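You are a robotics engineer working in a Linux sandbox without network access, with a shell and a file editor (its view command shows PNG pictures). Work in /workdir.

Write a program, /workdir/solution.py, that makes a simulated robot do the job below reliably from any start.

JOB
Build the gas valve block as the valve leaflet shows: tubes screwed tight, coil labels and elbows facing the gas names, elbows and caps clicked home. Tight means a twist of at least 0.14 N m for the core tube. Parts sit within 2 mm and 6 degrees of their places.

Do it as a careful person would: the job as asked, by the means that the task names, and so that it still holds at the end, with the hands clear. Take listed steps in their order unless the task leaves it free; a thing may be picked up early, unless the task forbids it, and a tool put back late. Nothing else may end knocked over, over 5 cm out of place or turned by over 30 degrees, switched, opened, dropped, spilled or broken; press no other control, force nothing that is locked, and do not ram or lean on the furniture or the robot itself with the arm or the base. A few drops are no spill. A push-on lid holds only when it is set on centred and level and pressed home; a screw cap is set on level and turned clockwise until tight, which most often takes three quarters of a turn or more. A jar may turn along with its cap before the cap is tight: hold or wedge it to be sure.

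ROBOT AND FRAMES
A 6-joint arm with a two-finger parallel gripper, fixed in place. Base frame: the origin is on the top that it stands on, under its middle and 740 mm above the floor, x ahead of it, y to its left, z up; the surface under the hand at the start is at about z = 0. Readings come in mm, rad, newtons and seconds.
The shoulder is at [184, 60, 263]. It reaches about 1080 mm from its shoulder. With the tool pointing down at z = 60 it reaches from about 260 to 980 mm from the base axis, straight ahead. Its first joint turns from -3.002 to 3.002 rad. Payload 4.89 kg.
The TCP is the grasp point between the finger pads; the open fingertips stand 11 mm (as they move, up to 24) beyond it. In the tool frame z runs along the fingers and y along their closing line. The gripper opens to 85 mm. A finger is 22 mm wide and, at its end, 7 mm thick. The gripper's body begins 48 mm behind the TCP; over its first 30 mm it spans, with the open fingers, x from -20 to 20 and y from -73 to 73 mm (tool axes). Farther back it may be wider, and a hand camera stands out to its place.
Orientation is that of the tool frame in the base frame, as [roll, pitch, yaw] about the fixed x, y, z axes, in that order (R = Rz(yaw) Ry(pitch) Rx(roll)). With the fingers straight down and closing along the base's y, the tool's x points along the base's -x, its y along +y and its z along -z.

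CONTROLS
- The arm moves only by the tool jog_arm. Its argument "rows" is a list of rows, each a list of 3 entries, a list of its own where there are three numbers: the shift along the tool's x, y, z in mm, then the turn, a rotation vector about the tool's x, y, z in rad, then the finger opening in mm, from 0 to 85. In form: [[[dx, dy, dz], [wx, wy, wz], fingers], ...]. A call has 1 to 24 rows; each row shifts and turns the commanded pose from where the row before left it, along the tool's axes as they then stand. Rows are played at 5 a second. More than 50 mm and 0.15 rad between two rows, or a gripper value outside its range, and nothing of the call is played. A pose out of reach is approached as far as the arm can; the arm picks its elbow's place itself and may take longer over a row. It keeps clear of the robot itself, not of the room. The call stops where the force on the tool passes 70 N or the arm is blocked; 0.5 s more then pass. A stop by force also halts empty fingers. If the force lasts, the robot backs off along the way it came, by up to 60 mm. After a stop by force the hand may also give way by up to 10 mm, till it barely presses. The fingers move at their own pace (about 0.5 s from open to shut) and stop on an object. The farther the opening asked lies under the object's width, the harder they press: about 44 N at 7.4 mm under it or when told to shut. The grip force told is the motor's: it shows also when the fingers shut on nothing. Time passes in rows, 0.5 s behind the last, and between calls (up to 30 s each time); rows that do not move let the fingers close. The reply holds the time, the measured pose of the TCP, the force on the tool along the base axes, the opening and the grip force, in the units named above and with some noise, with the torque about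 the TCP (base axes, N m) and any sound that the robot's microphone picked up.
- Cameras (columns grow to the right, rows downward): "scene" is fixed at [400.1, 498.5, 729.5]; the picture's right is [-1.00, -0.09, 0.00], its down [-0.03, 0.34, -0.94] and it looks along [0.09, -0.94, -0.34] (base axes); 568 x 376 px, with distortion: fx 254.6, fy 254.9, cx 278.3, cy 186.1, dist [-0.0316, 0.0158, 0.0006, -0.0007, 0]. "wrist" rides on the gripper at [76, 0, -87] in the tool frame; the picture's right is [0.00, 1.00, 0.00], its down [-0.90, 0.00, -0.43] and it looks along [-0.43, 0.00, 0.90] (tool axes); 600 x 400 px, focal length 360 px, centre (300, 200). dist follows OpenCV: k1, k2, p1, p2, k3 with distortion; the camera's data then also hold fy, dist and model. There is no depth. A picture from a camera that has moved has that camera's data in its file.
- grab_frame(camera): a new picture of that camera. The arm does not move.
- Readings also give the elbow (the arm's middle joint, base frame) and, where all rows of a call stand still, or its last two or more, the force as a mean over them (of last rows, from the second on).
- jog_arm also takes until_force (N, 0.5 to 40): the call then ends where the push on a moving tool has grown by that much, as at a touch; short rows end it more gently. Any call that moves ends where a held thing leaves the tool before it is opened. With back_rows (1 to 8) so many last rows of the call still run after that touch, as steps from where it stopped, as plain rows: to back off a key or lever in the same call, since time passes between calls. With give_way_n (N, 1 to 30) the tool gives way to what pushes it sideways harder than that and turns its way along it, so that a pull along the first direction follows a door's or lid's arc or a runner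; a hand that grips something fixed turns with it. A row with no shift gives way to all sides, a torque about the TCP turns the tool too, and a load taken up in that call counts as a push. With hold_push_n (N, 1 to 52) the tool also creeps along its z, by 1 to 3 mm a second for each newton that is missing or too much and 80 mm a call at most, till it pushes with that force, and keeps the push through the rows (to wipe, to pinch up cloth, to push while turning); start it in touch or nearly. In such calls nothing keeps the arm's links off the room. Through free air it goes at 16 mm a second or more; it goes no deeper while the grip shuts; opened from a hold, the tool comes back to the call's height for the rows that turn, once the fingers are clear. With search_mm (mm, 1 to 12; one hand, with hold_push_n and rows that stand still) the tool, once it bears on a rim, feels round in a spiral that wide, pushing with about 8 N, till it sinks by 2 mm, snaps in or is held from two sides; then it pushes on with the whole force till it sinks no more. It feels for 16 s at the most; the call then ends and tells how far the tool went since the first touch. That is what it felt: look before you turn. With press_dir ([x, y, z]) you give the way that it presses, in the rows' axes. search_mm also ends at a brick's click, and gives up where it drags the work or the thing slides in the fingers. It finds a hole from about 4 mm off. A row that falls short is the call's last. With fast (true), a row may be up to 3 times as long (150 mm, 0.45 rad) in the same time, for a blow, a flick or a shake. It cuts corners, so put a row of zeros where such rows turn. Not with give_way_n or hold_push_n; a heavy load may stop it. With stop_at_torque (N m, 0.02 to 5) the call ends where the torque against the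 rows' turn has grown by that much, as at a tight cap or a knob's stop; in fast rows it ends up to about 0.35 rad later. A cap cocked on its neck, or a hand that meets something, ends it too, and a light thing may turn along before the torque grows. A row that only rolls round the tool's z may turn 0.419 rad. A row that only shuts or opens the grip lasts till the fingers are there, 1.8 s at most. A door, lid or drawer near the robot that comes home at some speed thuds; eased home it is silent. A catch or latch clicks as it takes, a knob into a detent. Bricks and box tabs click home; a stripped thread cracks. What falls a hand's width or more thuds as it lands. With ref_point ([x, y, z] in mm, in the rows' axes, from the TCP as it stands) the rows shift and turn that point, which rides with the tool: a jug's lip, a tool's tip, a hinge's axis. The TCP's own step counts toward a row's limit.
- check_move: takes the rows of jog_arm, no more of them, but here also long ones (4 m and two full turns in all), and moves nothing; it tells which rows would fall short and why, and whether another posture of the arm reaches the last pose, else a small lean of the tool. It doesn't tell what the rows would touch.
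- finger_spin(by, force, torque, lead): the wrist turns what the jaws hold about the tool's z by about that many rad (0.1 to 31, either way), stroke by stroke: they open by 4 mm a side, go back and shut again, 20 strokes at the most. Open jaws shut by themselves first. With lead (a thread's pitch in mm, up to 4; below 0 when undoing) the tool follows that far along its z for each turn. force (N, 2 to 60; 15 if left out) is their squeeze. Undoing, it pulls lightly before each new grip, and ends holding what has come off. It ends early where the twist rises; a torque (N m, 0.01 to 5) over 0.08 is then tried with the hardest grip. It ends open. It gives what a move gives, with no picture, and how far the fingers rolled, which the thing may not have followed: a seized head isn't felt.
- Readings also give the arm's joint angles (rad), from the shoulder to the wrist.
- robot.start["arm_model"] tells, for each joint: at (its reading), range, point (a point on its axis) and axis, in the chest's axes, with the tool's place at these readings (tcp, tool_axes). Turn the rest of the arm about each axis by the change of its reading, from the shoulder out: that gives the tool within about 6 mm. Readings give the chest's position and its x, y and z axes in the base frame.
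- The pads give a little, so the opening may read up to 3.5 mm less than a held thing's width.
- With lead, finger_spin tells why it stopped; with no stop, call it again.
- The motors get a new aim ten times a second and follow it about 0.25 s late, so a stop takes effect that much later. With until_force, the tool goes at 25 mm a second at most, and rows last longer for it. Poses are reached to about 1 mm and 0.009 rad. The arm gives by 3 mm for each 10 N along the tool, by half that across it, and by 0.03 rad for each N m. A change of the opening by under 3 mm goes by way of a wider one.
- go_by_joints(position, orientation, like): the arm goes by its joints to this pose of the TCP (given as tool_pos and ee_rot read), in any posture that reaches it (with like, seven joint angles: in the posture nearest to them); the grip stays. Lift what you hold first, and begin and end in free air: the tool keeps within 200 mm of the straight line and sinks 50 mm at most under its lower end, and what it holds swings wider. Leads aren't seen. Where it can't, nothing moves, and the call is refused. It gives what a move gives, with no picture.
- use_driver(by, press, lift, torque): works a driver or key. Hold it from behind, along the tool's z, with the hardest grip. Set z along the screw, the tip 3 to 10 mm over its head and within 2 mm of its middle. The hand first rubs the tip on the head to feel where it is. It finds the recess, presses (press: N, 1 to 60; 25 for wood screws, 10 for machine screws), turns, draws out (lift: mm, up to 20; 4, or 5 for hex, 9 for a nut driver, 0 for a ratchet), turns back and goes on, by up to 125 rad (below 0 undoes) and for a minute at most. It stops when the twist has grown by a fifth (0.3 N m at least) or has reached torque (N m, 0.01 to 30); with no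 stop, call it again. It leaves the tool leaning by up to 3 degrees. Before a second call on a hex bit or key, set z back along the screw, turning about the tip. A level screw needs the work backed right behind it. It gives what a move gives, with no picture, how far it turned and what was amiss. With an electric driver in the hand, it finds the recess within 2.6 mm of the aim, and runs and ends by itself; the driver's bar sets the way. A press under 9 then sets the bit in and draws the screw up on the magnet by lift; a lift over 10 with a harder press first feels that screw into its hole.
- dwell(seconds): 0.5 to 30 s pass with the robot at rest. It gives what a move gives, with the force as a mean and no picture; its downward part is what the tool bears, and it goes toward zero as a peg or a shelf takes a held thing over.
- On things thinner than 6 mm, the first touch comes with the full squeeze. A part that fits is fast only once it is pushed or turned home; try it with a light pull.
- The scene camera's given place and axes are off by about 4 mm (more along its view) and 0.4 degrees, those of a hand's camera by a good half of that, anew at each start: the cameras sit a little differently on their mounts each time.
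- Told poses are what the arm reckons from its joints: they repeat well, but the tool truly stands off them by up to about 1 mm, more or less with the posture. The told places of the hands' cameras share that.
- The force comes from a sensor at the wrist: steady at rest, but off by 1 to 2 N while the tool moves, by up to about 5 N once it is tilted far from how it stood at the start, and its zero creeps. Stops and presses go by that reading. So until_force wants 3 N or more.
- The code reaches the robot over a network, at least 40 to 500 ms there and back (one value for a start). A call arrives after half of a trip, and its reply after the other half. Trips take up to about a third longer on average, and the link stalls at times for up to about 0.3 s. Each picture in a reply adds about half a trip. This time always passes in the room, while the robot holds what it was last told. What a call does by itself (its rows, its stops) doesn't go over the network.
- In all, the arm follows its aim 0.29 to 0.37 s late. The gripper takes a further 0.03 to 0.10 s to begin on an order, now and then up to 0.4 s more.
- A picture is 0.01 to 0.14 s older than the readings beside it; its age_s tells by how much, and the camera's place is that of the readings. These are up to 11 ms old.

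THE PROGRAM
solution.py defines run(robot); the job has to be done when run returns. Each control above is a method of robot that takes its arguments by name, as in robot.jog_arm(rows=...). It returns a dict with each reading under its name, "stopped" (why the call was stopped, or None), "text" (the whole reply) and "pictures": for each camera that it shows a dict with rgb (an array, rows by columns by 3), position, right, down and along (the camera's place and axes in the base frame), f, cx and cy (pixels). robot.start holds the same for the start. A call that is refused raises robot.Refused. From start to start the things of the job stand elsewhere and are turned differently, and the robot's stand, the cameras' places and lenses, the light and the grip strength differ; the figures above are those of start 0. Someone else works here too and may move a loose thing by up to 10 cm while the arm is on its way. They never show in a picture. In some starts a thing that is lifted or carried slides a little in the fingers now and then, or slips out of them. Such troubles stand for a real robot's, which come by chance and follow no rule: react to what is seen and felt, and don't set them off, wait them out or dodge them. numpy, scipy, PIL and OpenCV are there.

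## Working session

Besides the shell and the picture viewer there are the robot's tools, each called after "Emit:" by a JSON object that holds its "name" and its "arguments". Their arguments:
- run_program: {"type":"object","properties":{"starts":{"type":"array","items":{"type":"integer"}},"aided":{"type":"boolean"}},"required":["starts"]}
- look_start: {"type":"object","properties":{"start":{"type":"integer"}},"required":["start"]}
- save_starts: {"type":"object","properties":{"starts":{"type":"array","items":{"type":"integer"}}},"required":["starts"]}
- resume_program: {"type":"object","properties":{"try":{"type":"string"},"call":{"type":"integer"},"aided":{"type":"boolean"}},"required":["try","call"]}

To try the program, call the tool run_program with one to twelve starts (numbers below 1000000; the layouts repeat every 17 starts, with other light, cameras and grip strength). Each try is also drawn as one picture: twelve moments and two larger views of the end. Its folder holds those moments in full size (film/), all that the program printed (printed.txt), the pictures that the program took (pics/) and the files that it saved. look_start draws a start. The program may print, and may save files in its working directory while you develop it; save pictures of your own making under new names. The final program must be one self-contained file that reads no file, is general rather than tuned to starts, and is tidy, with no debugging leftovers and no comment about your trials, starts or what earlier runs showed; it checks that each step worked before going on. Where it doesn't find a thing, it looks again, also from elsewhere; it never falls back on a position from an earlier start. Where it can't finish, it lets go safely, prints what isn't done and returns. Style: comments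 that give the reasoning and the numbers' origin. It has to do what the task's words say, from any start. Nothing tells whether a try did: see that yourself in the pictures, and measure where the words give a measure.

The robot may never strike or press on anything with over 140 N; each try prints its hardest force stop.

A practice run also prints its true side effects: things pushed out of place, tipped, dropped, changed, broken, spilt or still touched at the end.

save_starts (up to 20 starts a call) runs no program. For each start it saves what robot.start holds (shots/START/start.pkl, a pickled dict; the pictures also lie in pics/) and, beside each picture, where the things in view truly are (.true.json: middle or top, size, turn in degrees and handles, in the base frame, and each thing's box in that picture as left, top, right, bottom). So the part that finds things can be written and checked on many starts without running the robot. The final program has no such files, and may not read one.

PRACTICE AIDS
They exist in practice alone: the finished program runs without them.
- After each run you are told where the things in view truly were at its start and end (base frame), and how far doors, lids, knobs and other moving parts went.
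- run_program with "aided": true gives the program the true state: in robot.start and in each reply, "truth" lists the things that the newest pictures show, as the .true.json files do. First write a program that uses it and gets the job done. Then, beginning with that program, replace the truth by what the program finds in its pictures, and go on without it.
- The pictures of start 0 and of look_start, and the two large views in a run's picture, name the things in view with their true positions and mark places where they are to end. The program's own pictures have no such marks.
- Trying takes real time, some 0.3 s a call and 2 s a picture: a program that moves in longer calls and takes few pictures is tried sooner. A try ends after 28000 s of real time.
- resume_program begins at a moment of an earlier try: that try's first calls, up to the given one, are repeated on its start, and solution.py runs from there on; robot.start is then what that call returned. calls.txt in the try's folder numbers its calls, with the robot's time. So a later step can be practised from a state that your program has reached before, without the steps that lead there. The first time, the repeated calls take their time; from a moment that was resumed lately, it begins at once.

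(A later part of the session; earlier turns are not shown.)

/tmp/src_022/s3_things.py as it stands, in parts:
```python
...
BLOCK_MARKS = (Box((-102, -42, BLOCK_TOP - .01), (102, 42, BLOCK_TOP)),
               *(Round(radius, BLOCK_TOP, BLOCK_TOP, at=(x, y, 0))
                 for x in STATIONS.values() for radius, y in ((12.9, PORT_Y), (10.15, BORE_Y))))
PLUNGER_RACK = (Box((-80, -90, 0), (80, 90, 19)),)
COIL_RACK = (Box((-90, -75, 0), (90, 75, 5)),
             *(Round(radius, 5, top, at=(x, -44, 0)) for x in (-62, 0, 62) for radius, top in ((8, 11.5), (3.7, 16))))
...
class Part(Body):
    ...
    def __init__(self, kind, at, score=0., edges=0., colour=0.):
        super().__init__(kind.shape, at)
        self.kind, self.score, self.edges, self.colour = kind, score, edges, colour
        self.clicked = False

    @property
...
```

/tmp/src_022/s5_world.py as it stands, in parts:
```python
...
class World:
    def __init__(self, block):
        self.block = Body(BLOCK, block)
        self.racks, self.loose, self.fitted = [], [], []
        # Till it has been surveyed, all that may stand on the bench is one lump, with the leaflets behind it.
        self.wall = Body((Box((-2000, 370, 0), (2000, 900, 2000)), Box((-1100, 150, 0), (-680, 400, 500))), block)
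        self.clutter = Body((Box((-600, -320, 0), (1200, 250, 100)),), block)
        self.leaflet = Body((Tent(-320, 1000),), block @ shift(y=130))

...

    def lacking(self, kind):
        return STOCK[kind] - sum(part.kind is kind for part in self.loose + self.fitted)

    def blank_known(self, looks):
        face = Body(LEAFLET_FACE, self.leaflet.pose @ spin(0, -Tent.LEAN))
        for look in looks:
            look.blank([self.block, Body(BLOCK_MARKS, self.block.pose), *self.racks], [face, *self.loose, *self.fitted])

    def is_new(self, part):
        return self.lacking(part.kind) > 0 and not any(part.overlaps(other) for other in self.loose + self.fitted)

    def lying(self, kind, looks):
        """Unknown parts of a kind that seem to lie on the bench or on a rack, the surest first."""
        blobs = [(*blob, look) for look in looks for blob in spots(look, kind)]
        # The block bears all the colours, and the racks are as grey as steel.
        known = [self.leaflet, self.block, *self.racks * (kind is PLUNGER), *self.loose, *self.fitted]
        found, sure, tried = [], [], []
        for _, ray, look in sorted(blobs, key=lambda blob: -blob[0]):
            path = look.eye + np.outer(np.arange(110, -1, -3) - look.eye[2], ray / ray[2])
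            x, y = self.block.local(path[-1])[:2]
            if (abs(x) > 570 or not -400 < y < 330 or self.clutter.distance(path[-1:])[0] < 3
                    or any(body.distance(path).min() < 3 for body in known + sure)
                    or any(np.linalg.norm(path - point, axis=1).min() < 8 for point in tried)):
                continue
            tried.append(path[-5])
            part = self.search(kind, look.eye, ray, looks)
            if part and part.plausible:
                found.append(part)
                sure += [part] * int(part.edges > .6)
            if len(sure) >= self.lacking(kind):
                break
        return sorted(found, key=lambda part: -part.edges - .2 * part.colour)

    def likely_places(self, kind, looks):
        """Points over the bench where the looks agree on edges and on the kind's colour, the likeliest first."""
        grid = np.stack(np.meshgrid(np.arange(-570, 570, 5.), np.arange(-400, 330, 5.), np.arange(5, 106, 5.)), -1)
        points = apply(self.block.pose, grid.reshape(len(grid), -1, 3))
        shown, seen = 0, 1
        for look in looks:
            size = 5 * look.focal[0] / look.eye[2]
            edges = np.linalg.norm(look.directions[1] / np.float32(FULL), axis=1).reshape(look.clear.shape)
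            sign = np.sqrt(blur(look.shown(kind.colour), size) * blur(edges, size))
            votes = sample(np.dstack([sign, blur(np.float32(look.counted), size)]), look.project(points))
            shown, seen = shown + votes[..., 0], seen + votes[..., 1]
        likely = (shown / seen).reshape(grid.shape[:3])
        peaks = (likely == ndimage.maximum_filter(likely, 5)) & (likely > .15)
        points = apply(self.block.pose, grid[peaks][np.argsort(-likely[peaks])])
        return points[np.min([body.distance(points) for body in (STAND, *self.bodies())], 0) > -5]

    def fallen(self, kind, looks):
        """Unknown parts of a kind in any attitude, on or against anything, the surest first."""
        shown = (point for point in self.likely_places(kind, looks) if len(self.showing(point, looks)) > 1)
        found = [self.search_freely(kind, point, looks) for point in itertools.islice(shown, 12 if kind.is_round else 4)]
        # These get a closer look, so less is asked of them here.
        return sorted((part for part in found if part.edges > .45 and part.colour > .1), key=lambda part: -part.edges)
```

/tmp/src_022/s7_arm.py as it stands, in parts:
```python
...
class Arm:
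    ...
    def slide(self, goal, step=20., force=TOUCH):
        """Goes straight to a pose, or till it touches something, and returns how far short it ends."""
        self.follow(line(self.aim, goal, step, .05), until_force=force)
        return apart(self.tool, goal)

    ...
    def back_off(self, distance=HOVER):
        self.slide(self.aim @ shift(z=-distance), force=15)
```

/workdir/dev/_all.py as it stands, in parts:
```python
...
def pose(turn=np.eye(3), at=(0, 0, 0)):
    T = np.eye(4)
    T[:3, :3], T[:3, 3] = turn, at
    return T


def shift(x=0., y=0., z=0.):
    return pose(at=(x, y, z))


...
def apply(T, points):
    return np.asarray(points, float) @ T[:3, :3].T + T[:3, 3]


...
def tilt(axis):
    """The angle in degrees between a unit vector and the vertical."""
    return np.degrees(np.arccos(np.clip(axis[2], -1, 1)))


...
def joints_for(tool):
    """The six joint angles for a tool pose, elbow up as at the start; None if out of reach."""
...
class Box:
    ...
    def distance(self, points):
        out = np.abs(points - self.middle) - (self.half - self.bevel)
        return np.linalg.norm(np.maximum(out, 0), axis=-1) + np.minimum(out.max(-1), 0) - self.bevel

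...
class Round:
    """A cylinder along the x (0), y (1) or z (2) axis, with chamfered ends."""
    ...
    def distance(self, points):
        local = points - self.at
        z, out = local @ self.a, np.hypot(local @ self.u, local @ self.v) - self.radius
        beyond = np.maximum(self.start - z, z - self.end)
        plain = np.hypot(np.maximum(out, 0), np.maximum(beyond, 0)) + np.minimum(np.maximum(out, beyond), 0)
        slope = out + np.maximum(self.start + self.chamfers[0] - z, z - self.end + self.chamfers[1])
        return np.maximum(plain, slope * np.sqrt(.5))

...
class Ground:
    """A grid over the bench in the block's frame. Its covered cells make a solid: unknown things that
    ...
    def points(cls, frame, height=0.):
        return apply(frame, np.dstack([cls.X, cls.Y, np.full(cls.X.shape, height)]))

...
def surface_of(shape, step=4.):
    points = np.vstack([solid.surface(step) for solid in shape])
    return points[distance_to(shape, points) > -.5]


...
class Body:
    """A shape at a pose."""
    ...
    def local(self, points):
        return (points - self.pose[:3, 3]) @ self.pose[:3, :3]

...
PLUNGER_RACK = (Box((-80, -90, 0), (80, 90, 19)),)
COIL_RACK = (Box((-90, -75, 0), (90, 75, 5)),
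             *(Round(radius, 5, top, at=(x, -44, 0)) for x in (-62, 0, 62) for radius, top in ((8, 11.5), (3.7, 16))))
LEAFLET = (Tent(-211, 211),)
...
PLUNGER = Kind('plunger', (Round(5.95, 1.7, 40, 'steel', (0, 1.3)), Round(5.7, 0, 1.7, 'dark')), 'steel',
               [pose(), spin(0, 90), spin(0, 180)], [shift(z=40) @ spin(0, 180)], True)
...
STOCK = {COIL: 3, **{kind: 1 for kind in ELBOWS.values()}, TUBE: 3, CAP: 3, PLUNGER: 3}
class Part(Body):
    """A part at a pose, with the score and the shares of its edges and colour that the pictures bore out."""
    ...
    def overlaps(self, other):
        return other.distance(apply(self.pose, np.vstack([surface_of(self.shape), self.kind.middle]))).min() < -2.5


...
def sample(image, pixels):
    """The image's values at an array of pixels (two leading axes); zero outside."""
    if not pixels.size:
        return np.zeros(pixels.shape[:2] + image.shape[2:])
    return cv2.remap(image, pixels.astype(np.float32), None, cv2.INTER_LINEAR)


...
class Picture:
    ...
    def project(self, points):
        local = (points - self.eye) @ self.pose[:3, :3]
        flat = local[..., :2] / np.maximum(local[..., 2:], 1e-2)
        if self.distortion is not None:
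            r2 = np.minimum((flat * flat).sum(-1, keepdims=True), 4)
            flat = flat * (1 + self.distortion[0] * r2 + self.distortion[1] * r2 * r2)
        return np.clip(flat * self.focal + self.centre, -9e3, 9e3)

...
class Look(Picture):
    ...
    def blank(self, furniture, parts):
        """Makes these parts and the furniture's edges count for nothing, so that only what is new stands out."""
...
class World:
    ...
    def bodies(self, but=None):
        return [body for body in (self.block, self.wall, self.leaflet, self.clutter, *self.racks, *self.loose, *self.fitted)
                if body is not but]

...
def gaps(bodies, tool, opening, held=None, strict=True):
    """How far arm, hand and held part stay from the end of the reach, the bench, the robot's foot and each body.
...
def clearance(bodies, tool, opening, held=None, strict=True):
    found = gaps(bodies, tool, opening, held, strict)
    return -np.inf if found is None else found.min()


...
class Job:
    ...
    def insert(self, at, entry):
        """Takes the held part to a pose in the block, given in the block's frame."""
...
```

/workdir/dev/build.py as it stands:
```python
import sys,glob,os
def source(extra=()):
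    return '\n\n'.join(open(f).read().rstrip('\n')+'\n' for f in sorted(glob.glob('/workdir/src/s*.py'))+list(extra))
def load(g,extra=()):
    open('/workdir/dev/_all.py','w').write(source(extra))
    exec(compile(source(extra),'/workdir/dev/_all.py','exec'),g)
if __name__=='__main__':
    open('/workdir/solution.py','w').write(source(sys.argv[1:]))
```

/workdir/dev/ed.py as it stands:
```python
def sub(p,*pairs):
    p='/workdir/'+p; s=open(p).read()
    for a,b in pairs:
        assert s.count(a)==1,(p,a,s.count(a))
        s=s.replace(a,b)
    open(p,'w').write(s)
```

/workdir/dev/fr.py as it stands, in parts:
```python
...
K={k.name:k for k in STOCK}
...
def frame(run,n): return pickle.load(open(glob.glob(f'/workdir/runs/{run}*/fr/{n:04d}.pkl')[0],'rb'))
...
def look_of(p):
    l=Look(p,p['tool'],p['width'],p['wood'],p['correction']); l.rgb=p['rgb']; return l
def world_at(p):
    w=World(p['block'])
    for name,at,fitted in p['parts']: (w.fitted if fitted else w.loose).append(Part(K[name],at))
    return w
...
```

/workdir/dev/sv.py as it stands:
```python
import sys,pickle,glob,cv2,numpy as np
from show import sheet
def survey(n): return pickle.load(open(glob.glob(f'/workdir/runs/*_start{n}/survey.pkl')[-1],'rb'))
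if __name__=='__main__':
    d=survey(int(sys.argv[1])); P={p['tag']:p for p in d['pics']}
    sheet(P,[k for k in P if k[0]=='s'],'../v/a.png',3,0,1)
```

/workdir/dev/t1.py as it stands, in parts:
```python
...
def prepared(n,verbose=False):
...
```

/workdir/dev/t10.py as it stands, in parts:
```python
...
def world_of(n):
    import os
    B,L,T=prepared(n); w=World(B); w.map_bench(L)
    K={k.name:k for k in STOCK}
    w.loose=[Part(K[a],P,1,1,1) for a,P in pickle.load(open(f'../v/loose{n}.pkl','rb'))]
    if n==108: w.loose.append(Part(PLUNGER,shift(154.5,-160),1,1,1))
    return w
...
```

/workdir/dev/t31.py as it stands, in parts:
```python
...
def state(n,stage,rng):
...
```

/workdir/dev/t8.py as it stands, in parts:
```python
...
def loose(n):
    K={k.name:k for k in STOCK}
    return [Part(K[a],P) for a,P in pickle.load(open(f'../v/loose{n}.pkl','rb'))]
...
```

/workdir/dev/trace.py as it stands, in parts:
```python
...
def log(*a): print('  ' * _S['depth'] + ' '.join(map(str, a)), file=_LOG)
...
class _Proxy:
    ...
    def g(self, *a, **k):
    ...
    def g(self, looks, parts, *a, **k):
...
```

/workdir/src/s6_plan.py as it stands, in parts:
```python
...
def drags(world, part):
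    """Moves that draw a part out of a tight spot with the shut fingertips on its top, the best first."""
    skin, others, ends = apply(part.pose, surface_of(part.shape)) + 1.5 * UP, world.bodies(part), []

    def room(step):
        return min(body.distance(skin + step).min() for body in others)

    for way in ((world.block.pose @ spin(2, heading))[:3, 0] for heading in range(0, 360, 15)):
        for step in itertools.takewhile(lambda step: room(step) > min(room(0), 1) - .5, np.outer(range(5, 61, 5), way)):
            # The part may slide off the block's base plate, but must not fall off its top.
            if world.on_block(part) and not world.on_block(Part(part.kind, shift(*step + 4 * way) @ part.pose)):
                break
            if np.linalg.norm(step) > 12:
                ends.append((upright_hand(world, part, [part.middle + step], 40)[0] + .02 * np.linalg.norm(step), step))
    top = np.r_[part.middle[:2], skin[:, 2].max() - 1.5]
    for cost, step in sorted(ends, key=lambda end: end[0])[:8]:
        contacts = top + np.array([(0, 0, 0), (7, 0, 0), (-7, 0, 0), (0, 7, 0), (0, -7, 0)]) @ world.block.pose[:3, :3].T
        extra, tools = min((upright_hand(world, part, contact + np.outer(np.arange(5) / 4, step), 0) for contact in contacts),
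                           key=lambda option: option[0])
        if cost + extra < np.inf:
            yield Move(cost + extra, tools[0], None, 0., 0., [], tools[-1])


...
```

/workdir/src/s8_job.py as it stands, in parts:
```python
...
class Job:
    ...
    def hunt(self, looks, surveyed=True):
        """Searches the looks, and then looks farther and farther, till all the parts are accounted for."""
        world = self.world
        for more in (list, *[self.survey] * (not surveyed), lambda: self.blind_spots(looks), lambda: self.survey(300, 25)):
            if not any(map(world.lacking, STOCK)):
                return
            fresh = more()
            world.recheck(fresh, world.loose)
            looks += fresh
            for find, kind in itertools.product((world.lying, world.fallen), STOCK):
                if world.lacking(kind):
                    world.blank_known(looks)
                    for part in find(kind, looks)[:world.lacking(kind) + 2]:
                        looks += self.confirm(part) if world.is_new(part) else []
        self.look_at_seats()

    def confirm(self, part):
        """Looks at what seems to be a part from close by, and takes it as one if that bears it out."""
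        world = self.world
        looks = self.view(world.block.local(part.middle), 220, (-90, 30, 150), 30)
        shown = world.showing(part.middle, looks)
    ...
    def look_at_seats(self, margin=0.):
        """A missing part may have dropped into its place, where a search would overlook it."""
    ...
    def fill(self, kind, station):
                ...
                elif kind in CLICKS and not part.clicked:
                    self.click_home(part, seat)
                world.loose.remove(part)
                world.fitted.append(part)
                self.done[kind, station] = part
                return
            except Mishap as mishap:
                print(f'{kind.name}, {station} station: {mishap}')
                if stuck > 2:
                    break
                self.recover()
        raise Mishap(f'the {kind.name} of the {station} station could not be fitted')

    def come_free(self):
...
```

```bash
cd /workdir && grep -A8 "#475" runs/023_start171/log.txt | cut -c1-250; ls runs/023_start171/st; cat dev/fr.py dev/t1.py | head -70; cat > dev/state.py <<'EOF'
# dev: rebuilds the world from a state dump
def load_state(path):
    import pickle
    s = pickle.load(open(path, 'rb')); K = {k.name: k for k in STOCK}
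    def P(t):
        p = Part(K[t[0]], t[1], 1, 1, 1); p.clicked = t[2]; return p
    w = World(s['block']); w.racks = [Body(sh, p) for sh, p in zip((PLUNGER_RACK, COIL_RACK), s['racks'])]
    w.leaflet = Body(LEAFLET, s['leaflet']); g = Ground(np.zeros(Ground.X.shape, bool)); g.maps = s['clutter'][1]
    w.clutter = Body((g,), s['clutter'][0]); w.loose = [P(t) for t in s['loose']]
    done = {(K[k], st): P(t) for (k, st), t in s['done'].items()}; w.fitted = list(done.values())
    return w, done, s
EOF
cat > /tmp/c.py <<'EOF'
import sys; sys.path.insert(0,'/workdir/dev')
from t10 import *
exec(open('/workdir/dev/state.py').read())
import glob
w,done,s=load_state(glob.glob('/workdir/runs/023_start171/st/*coil*')[0])
f=pickle.load(open('/workdir/runs/023_start171/fr/0474.pkl','rb'))
for back in (-60,-30,0,5,10,15,20,30,60):
    t=f['tool']@shift(z=-back); q=joints_for(t); print(back,w.block.local(t[:3,3]).round(1),None if q is None else q.round(2),gaps(w.bodies(),t,40,None,False),gaps(w.bodies(),t,40) is not None)
EOF
cd dev; python /tmp/c.py
```

```text
        #475 t1048 jog 4 {'until_force': 15} -> [ -93.7 -199.4   66.9] F[-0.7 -1.1  0.1] w40.3  
      > follow_block
        > sight_block []
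          ! MISHAP the block is not where it was
      > look_at_seats margin=0.1
        > front_view
          = [] 
      > hunt [] surveyed=False
        lying coil 0 cpu 0:
0070_plunger_green.pkl
0133_tube_green.pkl
0225_elbow_green.pkl
0370_coil_green.pkl
import sys,os; sys.path.insert(0,'/workdir/dev')
import build,pickle,glob,time
build.load(globals())
np.set_printoptions(precision=2,suppress=True,linewidth=200,legacy='1.25')
K={k.name:k for k in STOCK}
NAME={'coil':'valve coil','plunger':'valve plunger','cap':'coil cap','core tube':'core tube',**{c+' elbow':c+' hose elbow' for c in STATIONS}}
def frame(run,n): return pickle.load(open(glob.glob(f'/workdir/runs/{run}*/fr/{n:04d}.pkl')[0],'rb'))
def frames(run): return (dict(pickle.load(open(f,'rb')),run=f.split('/')[3]) for f in sorted(glob.glob(f'/workdir/runs/{run}*/fr/*.pkl')))
def look_of(p):
    l=Look(p,p['tool'],p['width'],p['wood'],p['correction']); l.rgb=p['rgb']; return l
def world_at(p):
    w=World(p['block'])
    for name,at,fitted in p['parts']: (w.fitted if fitted else w.loose).append(Part(K[name],at))
    return w
def overlay(l,items,k=2):
    im=cv2.resize(l.rgb[...,::-1],None,fx=k,fy=k,interpolation=cv2.INTER_CUBIC)
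    for shape,at,*rest in items:
        pts,_=outline(shape,at,l,*rest)
        for q in (l.project(apply(at,pts))+.5)*k: cv2.circle(im,tuple(q.astype(int)),1,(0,0,255),-1)
    return im

def world_full(run,p):
    w=world_at(p); f=f'/workdir/v/map_{run}.pkl'
    if not os.path.exists(f):
        fs=[q for q in frames(run) if q['wood'] is not None][:12]
        for q in fs: q['correction']=p['correction']
        w.map_bench([look_of(q) for q in fs])
        pickle.dump(([r.pose for r in w.racks],w.leaflet.pose,w.clutter.shape[0].maps),open(f,'wb'))
    r,l,m=pickle.load(open(f,'rb')); g=Ground(np.zeros((2,2),bool)) if 0 else Ground.__new__(Ground); g.maps=m
    w.racks=[Body(PLUNGER_RACK,r[0]),Body(COIL_RACK,r[1])]; w.leaflet=Body(LEAFLET,l); w.clutter=Body((g,),w.block.pose)
    return w
def err(part,truth):
    c=[x for x in truth if x['name']==NAME[part.kind.name]]
    if not c: return 'none'
    x=min(c,key=lambda x:np.linalg.norm(part.middle-x['centre']))
    return f"err {(part.middle-x['centre']).round(1)} tilt {tilt(part.pose[:3,2]):.0f}/{x['tilt']}"
import build,time
from sv import *
build.load(globals())
np.set_printoptions(precision=2,suppress=True,linewidth=200)
ALL=list(range(102,117))+[100,118]
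def truth_of(d):
    T={}
    for p in d['pics']:
        for x in p['truth']: T[(x['name'],round(x['centre'][0]/4),round(x['centre'][1]/4))]=x
    return list(T.values())
def prepared(n,verbose=False):
    d=survey(n); t=time.time()
    import os
    f=f'/workdir/v/cal{n}.pkl'
    if verbose or not os.path.exists(f):
        L=[Look(p,p['tool'],85) for p in d['pics'][:5]]
        s2,B2=spot_block(L[:2]); 
        B3,corr,m=calibrate(B2,L,np.zeros(6)); B0=B3; c0=corr
        wood=np.median([k.wood for k in L],0)
        L=[Look(p,p['tool'],85,wood,corr) for p in d['pics']]
        B3,corr,m=calibrate(B3,L,corr)
        pickle.dump((B3,corr,wood),open(f,'wb'))
    B3,corr,wood=pickle.load(open(f,'rb'))
    L=[Look(p,p['tool'],85,wood,corr) for p in d['pics']]
    for l,p in zip(L,d['pics']): l.rgb=p['rgb']; l.tag=p['tag']
    T=truth_of(d)
    if verbose:
        tr=[x for x in T if 'manifold' in x['name']][0]
        print(n,(inverse(B3)@B0)[:3,3],B3[2,3].round(2),'err',apply(inverse(B3),tr['centre']),round(np.degrees(np.arctan2(B3[1,0],B3[0,0]))-tr['yaw'],1)%360,corr[:3],corr[3:]*1000,(corr-c0)[:3],(corr-c0)[3:]*1000,round(m,2),round(time.time()-t,1))
    return B3,L,T
if __name__=='__main__':
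    for n in ALL: prepared(n,True)
-60 [ -24.2 -199.4   37. ] [ 1.37  1.23  0.83  0.89  1.76 -0.08] [20.  15.7 20.  20.  20.  20.  20.  20.  20.  20.  20.  20.  20.  20.  20.  20.  20.  20.  20.  20.  20.  20.  20.  20. ] True
-30 [ -51.8 -199.6   48.7] [ 1.37  1.3   0.64  0.78  1.75 -0.08] [20. 20. 20. 20. 20. 20. 20. 20. 20. 20. 20. 20. 20. 20. 20. 20. 20. 20. 20. 20. 20. 20. 20. 20.] True
0 [ -79.5 -199.7   60.3] [ 1.38  1.41  0.37  0.62  1.75 -0.08] [13.84 20.   20.   20.   20.   20.   20.   20.   20.   20.   20.   20.   20.   20.   20.   20.   20.   20.   20.   20.   20.   20.   20.   20.  ] True
5 [ -84.1 -199.7   62.3] [ 1.38  1.44  0.3   0.58  1.75 -0.08] [ 9.2 20.  20.  20.  20.  20.  20.  20.  20.  20.  20.  20.  20.  20.  20.  20.  20.  20.  20.  20.  20.  20.  20.  20. ] True
10 [ -88.7 -199.7   64.2] [ 1.38  1.48  0.21  0.53  1.75 -0.08] [ 4.56 20.   20.   20.   20.   20.   20.   20.   20.   20.   20.   20.   20.   20.   20.   20.   20.   20.   20.   20.   20.   20.   20.   20.  ] False
15 [ -93.3 -199.7   66.2] [ 1.38  1.58  0.    0.42  1.75 -0.08] [ 0. 20. 20. 20. 20. 20. 20. 20. 20. 20. 20. 20. 20. 20. 20. 20. 20. 20. 20. 20. 20. 20. 20. 20.] False
20 [ -97.9 -199.8   68.1] None None False
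30 [-107.1 -199.8   72. ] None None False
60 [-134.7 -199.9   83.7] None None False
```

```bash
cd /workdir/dev && python - <<'EOF'
from ed import sub
sub('src/s5_world.py',
('''    def is_new(self, part):
        return self.lacking(part.kind) > 0 and not any(part.overlaps(other) for other in self.loose + self.fitted)
''','''    def is_new(self, part):
        """Whether a find can be a missing part. A hole looks like a part that is sunk to its top, but no
        real one goes in by more than half."""
        skin = apply(part.pose, surface_of(part.shape))
        sunk = np.any([body.distance(skin) < -2 for body in (self.block, *self.racks)], 0).mean()
        return (self.lacking(part.kind) > 0 and sunk < .55 and skin[:, 2].min() > -4
                and not any(part.overlaps(other) for other in self.loose + self.fitted + self.doubted))
'''),
('''        self.racks, self.loose, self.fitted = [], [], []
''','''        self.racks, self.loose, self.fitted, self.doubted = [], [], [], []
'''),
('''            if part and part.plausible:
                found''','''            if part and part.plausible and self.is_new(part):
                found'''),
('''        shown, seen = 0, 1
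''','''        shown, seen = np.zeros(points.shape[:2]), 1
'''),
('''        return sorted((part for part in found if part.edges > .45 and part.colour > .1), key=lambda part: -part.edges)''',
'''        return sorted((part for part in found if part.edges > .45 and part.colour > .1 and self.is_new(part)),
                      key=lambda part: -part.edges)'''))
sub('src/s7_arm.py',
('''        self.slide(self.aim @ shift(z=-distance), force=15)
''','''        """Draws back along the fingers, but not to the end of the arm's reach."""
        way = (self.aim @ shift(z=-back) for back in np.arange(5, distance + 1, 5))
        way = list(itertools.takewhile(lambda tool: clearance([], tool, 0, strict=False) > 0, way))
        if way:
            self.slide(way[-1], force=15)
'''))
EOF
cat > /tmp/c.py <<'EOF'
import sys; sys.path.insert(0,'/workdir/dev')
from fr import *
exec(open('/workdir/dev/state.py').read())
w,done,s=load_state(glob.glob('/workdir/runs/023_start164/st/*plunger*')[0])
fs=[frame('023_start164',n) for n in (103,107,111)]
p=frame('023_start164',127); ww=world_at(p); w.loose,w.fitted,w.block=ww.loose,ww.fitted,ww.block
L=[look_of(f) for f in fs]; w.blank_known(L)
print([w.block.local(x).round() for x in w.likely_places(PLUNGER,L)[:14]])
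t=time.time()
for q in w.fallen(PLUNGER,L): print(w.block.local(q.middle).round(),tilt(q.pose[:3,2]).round(),q.score,q.edges,q.colour)
print(time.time()-t)
cv2.imwrite('/workdir/v/a.png',np.hstack([l.rgb[...,::-1] for l in L]))
EOF
python /tmp/c.py
```

```text
[array([-175.,  -45.,   15.]), array([-220.,   20.,   20.]), array([-50., -35.,  50.]), array([-180.,    0.,  105.]), array([-60., -35.,  70.]), array([-175.,   10.,   70.]), array([  5., -45.,  25.]), array([-170.,   75.,   20.]), array([-230.,  -40.,   15.]), array([-220.,  -45.,   30.]), array([-280.,  -40.,   20.]), array([-0., 20., 45.]), array([-80., -45.,  15.]), array([-35., -45.,  25.])]
[-59. -34.  64.] 3.0 26.646330080007317 0.6217924296427116 0.9025251153950583
[-223.   21.   19.] 136.0 27.216808304073304 0.5829893796498539 0.7595964566929133
[-190.    9.   56.] 136.0 37.814270229790154 0.4927968430793148 0.905511811023622
[-180.   89.   16.] 101.0 23.35820938470796 0.4813384379237151 0.91251782503565
8.146561622619629
```

View /workdir/v/a.png

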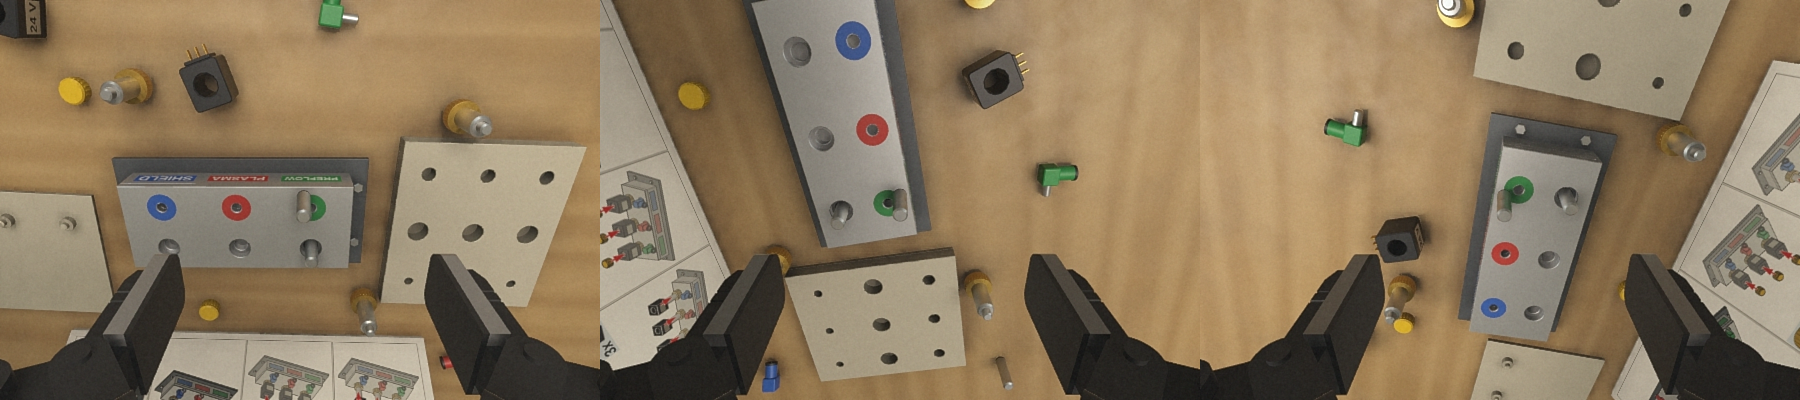

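```bash
cd /workdir/dev && cat > /tmp/c.py <<'EOF'
import sys; sys.path.insert(0,'/workdir/dev')
from t10 import *
ims=[]
for n in (102,107,110,114,118,100):
    B,L,T=prepared(n); w=world_of(n); R=w.racks[0].pose
    l=min(L[5:],key=lambda l:np.linalg.norm(l.project(apply(R,(0,0,19)))-[300,150]))
    x,y=np.meshgrid(np.arange(-100,100,.5),np.arange(100,-100,-.5))
    im=sample(l.rgb,l.project(apply(R,np.dstack([x,y,0*x+19]))))
    g=im.astype(np.float32).mean(2); m=(g<.6*np.median(g[100:300,100:300]))&(abs(x)<76)&(abs(y)<86)
    lab,k=ndimage.label(ndimage.binary_opening(ndimage.binary_fill_holes(m),iterations=2))
    print(n,[(x[lab==i].mean().round(1),y[lab==i].mean().round(1),(np.sqrt((lab==i).sum()/np.pi)/2).round(1)) for i in range(1,k+1)])
    ims.append(im[...,::-1])
cv2.imwrite('/workdir/v/a.png',np.vstack([np.hstack(ims[:3]),np.hstack(ims[3:])]))
EOF
python /tmp/c.py
```

```text
102 [(0.1, 60.0, 4.5), (-53.8, 59.9, 4.5), (54.1, 59.9, 4.4), (-53.7, -0.2, 9.9), (54.2, -0.2, 9.9), (0.2, -0.2, 9.9), (-53.8, -59.9, 6.4), (54.0, -60.0, 6.5), (0.2, -60.0, 6.4)]
107 [(-54.0, 59.7, 4.1), (0.1, 59.7, 4.0), (53.9, 59.8, 4.1), (0.8, 11.6, 7.5), (-54.7, -2.6, 8.1), (54.6, -2.7, 8.0), (63.6, -63.1, 17.5), (-54.0, -60.3, 6.0), (0.0, -60.3, 6.0)]
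110 [(-53.8, 59.8, 4.5), (0.1, 59.8, 4.5), (54.2, 59.7, 4.6), (-54.0, -0.3, 9.9), (0.0, -0.4, 10.0), (54.1, -0.4, 9.9), (-54.1, -60.2, 6.5), (-0.0, -60.3, 6.5), (53.9, -60.2, 6.4)]
114 [(-53.7, 59.8, 4.5), (0.4, 60.0, 4.6), (54.2, 60.0, 4.5), (51.3, -38.2, 34.6), (-53.7, -0.4, 9.8), (0.3, -0.2, 9.9), (-53.7, -60.0, 6.4), (0.3, -60.0, 6.4)]
118 [(-54.2, 59.8, 4.6), (-0.2, 59.9, 4.5), (53.9, 59.8, 4.6), (54.1, -1.3, 9.4), (-54.3, -1.5, 9.3), (-0.1, -1.7, 9.2), (-54.1, -60.4, 6.5), (-0.1, -60.3, 6.5), (53.9, -60.3, 6.5)]
100 [(-54.1, 59.8, 4.2), (-0.0, 59.9, 4.3), (53.9, 59.9, 4.3), (54.0, -0.4, 9.6), (-54.0, -0.5, 9.7), (0.1, -0.5, 9.6), (-54.0, -60.2, 6.2), (-0.0, -60.1, 6.3), (54.0, -60.1, 6.2)]
```

View /workdir/v/a.png

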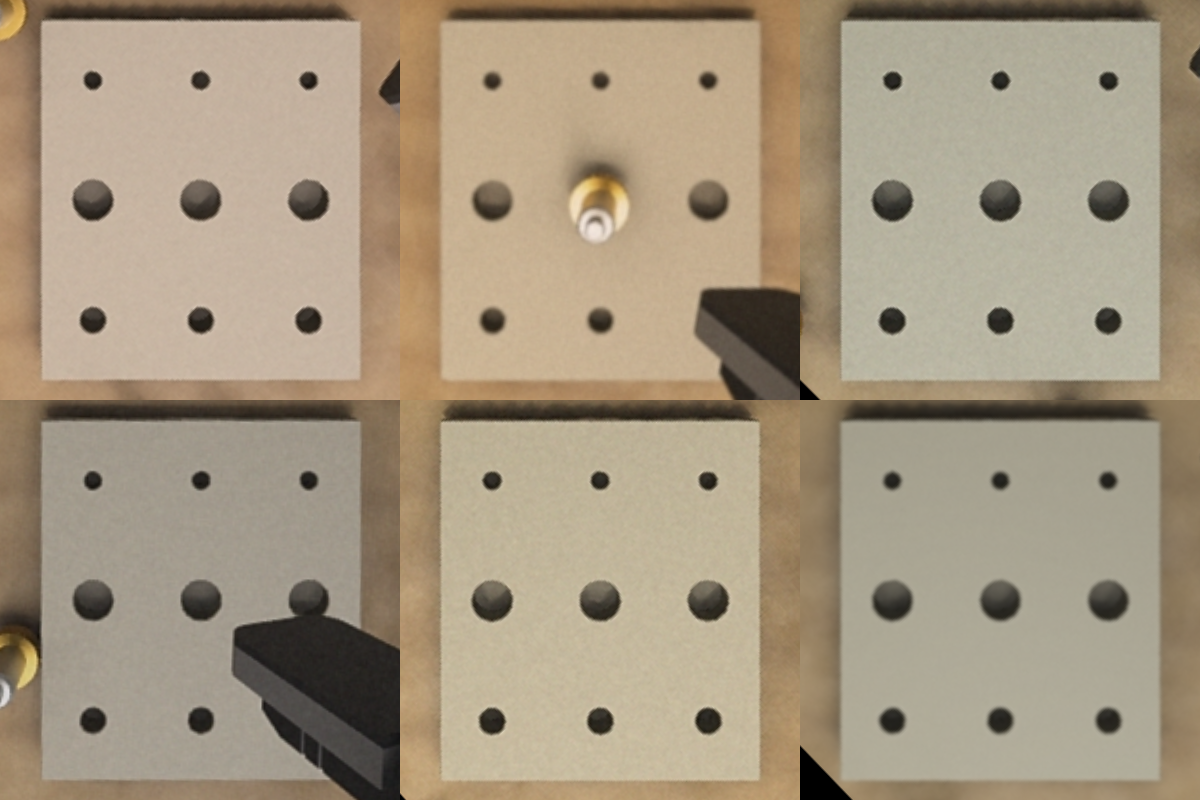

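```bash
cd /workdir/dev && python - <<'EOF'
from ed import sub
sub('src/s3_things.py',
('''COIL_RACK = ''','''RACK_HOLES = tuple(Round(radius, 19, 19, at=(x, y, 0)) for x in (-54, 0, 54) for radius, y in ((6.5, -60), (10, 0), (4.5, 60)))
COIL_RACK = '''),
('''        self.clicked = False
''','''        self.clicked, self.misses = False, 0
'''))
sub('src/s5_world.py',
('''        for look in looks:
            look.blank([self.block, Body(BLOCK_MARKS, self.block.pose), *self.racks], [face, *self.loose, *self.fitted])
''','''        furniture = [self.block, Body(BLOCK_MARKS, self.block.pose), *self.racks, Body(RACK_HOLES, self.racks[0].pose)]
        for look in looks:
            look.blank(furniture, [face, *self.loose, *self.fitted])
'''))
sub('src/s6_plan.py',('range(5, 61, 5), way','range(5, 46, 5), way'))
sub('src/s8_job.py',
('''                        looks += self.confirm(part) if world.is_new(part) else []
        self.look_at_seats()
''','''                        looks += self.confirm(part) if world.is_new(part) else []
        self.look_at_seats()
        # If no other turns up, a part that was doubted is real after all.
        doubted, world.doubted = world.doubted, []
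        for part in doubted:
            world.loose += [Part(part.kind, part.pose)] * world.is_new(part)
'''),
('''                if stuck > 2:
                    break
''','''                if stuck > 2:
                    break
                if part in world.loose:
                    world.miss(part)
'''))
sub('src/s5_world.py',
('''    def lacking(self, kind):
''','''    def miss(self, part):
        """Notes a failure to get hold of a part. After three it may have been a trick of the light."""
        part.misses += 1
        if part.misses == 3:
            self.loose.remove(part)
            self.doubted.append(part)

    def lacking(self, kind):
'''))
EOF
python /tmp/../workdir/dev/build.py; cat > cl.sh <<'EOF'
#!/bin/bash
# condensed log from the first mishap on: cl.sh RUN [from-pattern] [n]
grep -E "> (carry|drag|fill|screw|click)|MISHAP|INJECT|CONFIRMED|REJECTED|lying|fallen|GONE|SHORT|REFUSED|hold_push" /workdir/runs/$1/log.txt | awk '{l=$0; sub(/^ +/,"",l)} l!=p{print l} {p=l}' | sed -n "/${2:-MISHAP}/,\$p" | cut -c1-${4:-200} | head -${3:-60}
EOF
chmod +x cl.sh; ./cl.sh 023_start172 "fill cap green"; echo; ./cl.sh 023_start176 "fill cap green"
```

```text
> fill cap green
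> carry <cap [ 179.7 -133.4   -0.1] t0> <move c7.9 w22 o38 lean 0/0> <target [-66.   20.   89.5]> True
#617 t1358 jog 3 {'hold_push_n': 10, 'search_mm': 3, 'press_dir': [0.008999878500492074, -0.001592588414479101, 0.9999582320522784]} -> [-65.3  21.4 116.9] F[ 0.8 -0.1  1. ] w21.6 stopped in row 3: it
> fill cap red
> carry <cap [232.2   5.2   4.9] t0> <move c8.2 w22 o38 lean 0/0> <target [-0.  20.  89.5]> True
INJECT cap [  0.1  18.  112.7] 9/9
! MISHAP the part slipped out
> click_home <cap [ 0.  20.  90.4] t0> <target [ 0.  20.  89.5]>
> fill cap blue
> carry <cap [376.1 -95.6  -0.1] t0> <move c12.7 w22 o38 lean 30/30> <target [66.  20.  89.5]> True
#684 t1471 jog 3 {'hold_push_n': 10, 'search_mm': 3, 'press_dir': [-0.4942744482509449, 0.0013845025971360532, 0.8693048101550931]} -> [ 63.5  21.1 118.9] F[2.1 0.  0. ] w21.6 stopped in row 3: it san
> carry <cap [66. 20. 98.] t0> <move c7.4 w22 o38 lean 0/0> <target [66.  20.  89.5]> True
! MISHAP the part is not between the fingers
recheck <cap [66.  20.8 89.5] t7> moved 9.5 e0.86 c0.95 [err [ 0.7  0.8 -0.3] tilt 7/0] GONE
> click_home <cap [66. 20. 89.] t0> <target [66.  20.  89.5]>

> fill cap green
> carry <cap [ 258.9 -118.7   -0. ] t0> <move c7.7 w22 o38 lean 0/0> <target [-66.   20.   89.5]> True
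> fill cap red
> carry <cap [352.5  12.8  -0. ] t0> <move c8.2 w22 o38 lean 0/0> <target [-0.  20.  89.5]> True
INJECT cap [131.5  30.8 109.3] 6/9
! MISHAP the part slipped out
lying cap 3 cpu 0: <cap [128.7  41.5  10.9] t91> e0.74 c0.92 [err [-0.6 -0.4 -0.2] tilt 91/90]
CONFIRMED <cap [128.6  41.6  10.9] t91> e0.79 c0.91 [err [-0.7 -0.3 -0.2] tilt 91/90]
> carry <cap [266.  165.8  -0. ] t0> <move c8.5 w22 o38 lean 0/0> <target [-0.  20.  89.5]> True
> fill cap blue
> carry <cap [128.4  41.2  10.9] t91> <move c12.2 w22 o38 lean 61/30> <target [ 240. -220.    9.]> False
> carry <cap [ 241.2 -220.6    0. ] t0> <move c7.8 w22 o38 lean 0/0> <target [66.  20.  89.5]> True
INJECT cap [132.6  97.8 286.8] 15/28
! MISHAP the part slipped out
lying cap 3 cpu 0: <cap [116.4  82.7  -0. ] t0> e0.92 c0.95 [err [-0.6 -0.8  0.3] tilt 0/0]
CONFIRMED <cap [116.5  82.8  -0. ] t0> e0.92 c0.92 [err [-0.5 -0.9  0.3] tilt 0/0]
> carry <cap [116.5  82.8  -0. ] t0> <move c9.3 w22 o38 lean 0/0> <target [66.  20.  89.5]> True
```

```bash
cd /workdir && sed -n '/fill cap blue/,$p' runs/023_start172/log.txt | cut -c1-220 | head -64; sed -n '/fill cap green/,$p' runs/023_start172/log.txt | cut -c1-220 | sed -n '12,32p'
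```

```text
  > fill cap blue
    > carry <cap [376.1 -95.6  -0.1] t0> <move c12.7 w22 o38 lean 30/30> <target [66.  20.  89.5]> True
      > pick <cap [376.1 -95.6  -0.1] t0> <move c12.7 w22 o38 lean 30/30>
        > approach <cap [376.1 -95.6  -0.1] t0> <move c12.7 w22 o38 lean 30/30>
          #670 t1446 jog 9  -> [345.3 -79.4  80.4] F[ 1.6 -1.   0.4] w0.0  
          #671 t1448 jog 3  -> [346.7 -80.6  82. ] F[ 1.7 -1.2  0.1] w38.0  
          #672 grab wrist
          recheck <cap [376.4 -95.3  12.4] t180> moved 12.5 e0.71 c0.92 [err [0.7 0.8 0.3] tilt 180/0] 
          #673 t1450 jog 3  -> [346.7 -80.6  82. ] F[ 1.7 -1.3  0.3] w38.0  
          = [373.4 -93.7  30. ] 
        #674 t1453 jog 4 {'until_force': 6.0} -> [373.2 -94.5  29.3] F[ 1.3 -1.2  0.6] w38.0  
        #675 t1454 jog 2  -> [373.3 -94.5  29.5] F[ 0.9 -0.9  0.1] w21.6  
        = [373.4 -93.7  30. ] 
      #676 t1457 jog 9  -> [355.  -85.7  84.7] F[ 1.  -0.8 -0.4] w21.6  
      > insert [ 485.4 -255.3   89.4] 7.5
        #678 t1461 jog 11  -> [ 62.4  20.5 142. ] F[ 1.5 -0.3 -0.1] w21.6  
        #679 t1462 jog 3  -> [ 63.   20.4 141.1] F[ 1.7 -0.5 -0.4] w21.6  
        #680 grab wrist
        > sight_held look <cap [ 563.3 -235.1   27.2] t150> False
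          = <cap [ 66.1  19.2 111.4] t0> [err [ 0.8  1.7 -0.3] tilt 0/0]
        > sight_block [1] [1]
        #681 t1464 jog 3 {'until_force': 6.0} -> [ 62.7  21.  130.7] F[ 2.2 -0.7  0. ] w21.6  
        #682 t1466 jog 3  -> [ 64.1  21.9 132.2] F[ 1.9 -0.5 -0.3] w21.6  
        #683 t1468 jog 6 {'until_force': 6.0} -> [ 63.9  21.7 124.9] F[ 2.3 -0.6  0.1] w21.6 stopped in row 5: FORCE 
        #684 t1471 jog 3 {'hold_push_n': 10, 'search_mm': 3, 'press_dir': [-0.4942744482509449, 0.0013845025971360532, 0.8693048101550931]} -> [ 63.5  21.1 118.9] F[2.1 0.  0. ] w21.6 stopped in row 3: it sank and bears 
      > let_go
        #685 t1472 jog 2  -> [ 63.5  21.1 118.9] F[ 1.7 -0.6  0. ] w29.6  
        #686 t1476 jog 4 {'until_force': 15} -> [ 34.1  21.7 170.7] F[ 2.2 -0.2 -0.5] w29.6  
        = <cap [66.5 19.7 89.2] t0> [err [  0.    0.8 -22.5] tilt 0/0]
      #687 grab wrist
      > sight_seated <cap [66.  20.  89.5] t0> [1]
        rate cap [66. 20. 98.] 94 e0.92 c0.88 [err [0.5 0.5 8.3] tilt 0/0]
        = True 
    > carry <cap [66. 20. 98.] t0> <move c7.4 w22 o38 lean 0/0> <target [66.  20.  89.5]> True
      > pick <cap [66. 20. 98.] t0> <move c7.4 w22 o38 lean 0/0>
        > approach <cap [66. 20. 98.] t0> <move c7.4 w22 o38 lean 0/0>
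          #689 t1480 jog 5  -> [ 66.2  19.8 186.5] F[0.5 0.2 0.2] w29.6  
          #690 t1481 jog 3  -> [ 66.2  20.  185.1] F[ 0.2  0.  -0.1] w38.8  
          #691 grab wrist
          > sight_block [1]
          recheck <cap [ 70.1  18.8 110.5] t180> moved 13.2 e0.70 c0.77 [err [-3.3  1.9  8.3] tilt 180/0] 
          #692 t1483 jog 3  -> [ 69.4  18.8 185.9] F[0.2 0.2 0. ] w38.8  
          = [ 69.8  18.9 125.7] 
        #693 t1487 jog 3 {'until_force': 6.0} -> [ 69.5  18.8 125.7] F[0.5 0.  0.5] w38.8  
        #694 t1488 jog 2  -> [ 69.5  18.8 125.8] F[0.6 0.2 0.4] w0.0  
        #695 t1490 jog 2  -> [ 69.5  18.8 125.7] F[0.5 0.2 0.1] w38.0  
        ! MISHAP the part is not between the fingers
      ! MISHAP the part is not between the fingers
    > recover
      > come_free
        #696 t1493 jog 3 {'until_force': 15} -> [ 69.8  18.6 185.7] F[-0.1  0.2 -0.1] w38.0  
      #698 t1496 jog 10  -> [ 69.8 -33.2 237. ] F[ 0.5 -0.3 -0.5] w38.0  
      #699 t1498 jog 3  -> [ 69.3 -32.8 237.2] F[ 0.2 -0.2 -0.1] w84.8  
      #700 grab wrist
      #702 t1502 jog 11  -> [119.8  10.3 237.1] F[ 0.7 -0.1 -0.1] w84.8  
      #703 t1503 jog 3  -> [120.6   9.7 237. ] F[ 0.2 -0.1  0.3] w84.8  
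      #704 grab wrist
      #706 t1510 jog 21  -> [ 19.7  10.6 236.7] F[-0.2 -0.1 -0.1] w84.8  
      #707 t1511 jog 3  -> [ 18.5   9.8 237.7] F[0.1 0.1 0. ] w84.8  
      #708 grab wrist
      > follow_block
        #710 t1515 jog 11  -> [ -0.2 -15.  262.8] F[-0.4 -0.3  0.4] w84.8  
        #711 t1516 jog 3  -> [  0.  -15.2 263.8] F[-0.5 -0.1  0.3] w84.8  
        #712 grab wrist
        #608 t1340 jog 2  -> [ 180.2 -132.1   27.7] F[0.6 0.  0.3] w21.6  
        = [ 180.2 -133.    27.7] 
      #609 t1342 jog 6  -> [ 180.2 -132.1   82.7] F[ 0.3 -0.2 -0.2] w21.6  
      > insert [ 617.2 -254.9   89.4] 7.5
        #611 t1345 jog 8  -> [-67.2  20.5 140.4] F[0.1 0.4 0.1] w21.6  
        #612 t1346 jog 3  -> [-65.5  21.2 140.9] F[ 0.7  0.8 -0.1] w21.6  
        #613 grab wrist
        > sight_held look <cap [ 550.1 -235.1   27.7] t180> False
          = <cap [-66.6  19.8 113.1] t0> [err [1.3 1.1 0.4] tilt 0/0]
        > sight_block [1] [1]
        #614 t1348 jog 3 {'until_force': 6.0} -> [-64.2  21.3 130.5] F[0.7 0.4 0.1] w21.6  
        #615 t1350 jog 3  -> [-65.3  21.7 129.6] F[0.9 0.4 0.6] w21.6  
        #616 t1352 jog 5 {'until_force': 6.0} -> [-65.4  21.5 122.5] F[0.7 0.1 1.3] w21.6 stopped in row 5: FORCE 
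        #617 t1358 jog 3 {'hold_push_n': 10, 'search_mm': 3, 'press_dir': [0.008999878500492074, -0.001592588414479101, 0.9999582320522784]} -> [-65.3  21.4 116.9] F[ 0.8 -0.1  1. ] w21.6 stopped in row 3: it sank and be
      > let_go
        #618 t1360 jog 2  -> [-65.3  21.4 116.9] F[ 0.8  0.  -0.6] w29.6  
        #619 t1363 jog 3 {'until_force': 15} -> [-65.1  21.3 176.5] F[ 1.  -0.3 -0.2] w29.6  
        = <cap [-66.2  19.9  89.1] t1> [err [  0.9   0.3 -23.6] tilt 1/0]
      #620 grab wrist
      > sight_seated <cap [-66.   20.   89.5] t0> [1]
        rate cap [-66.   20.   89.6] 108 e0.86 c0.94 [err [ 0.7  1.3 -0.1] tilt 0/0]
```

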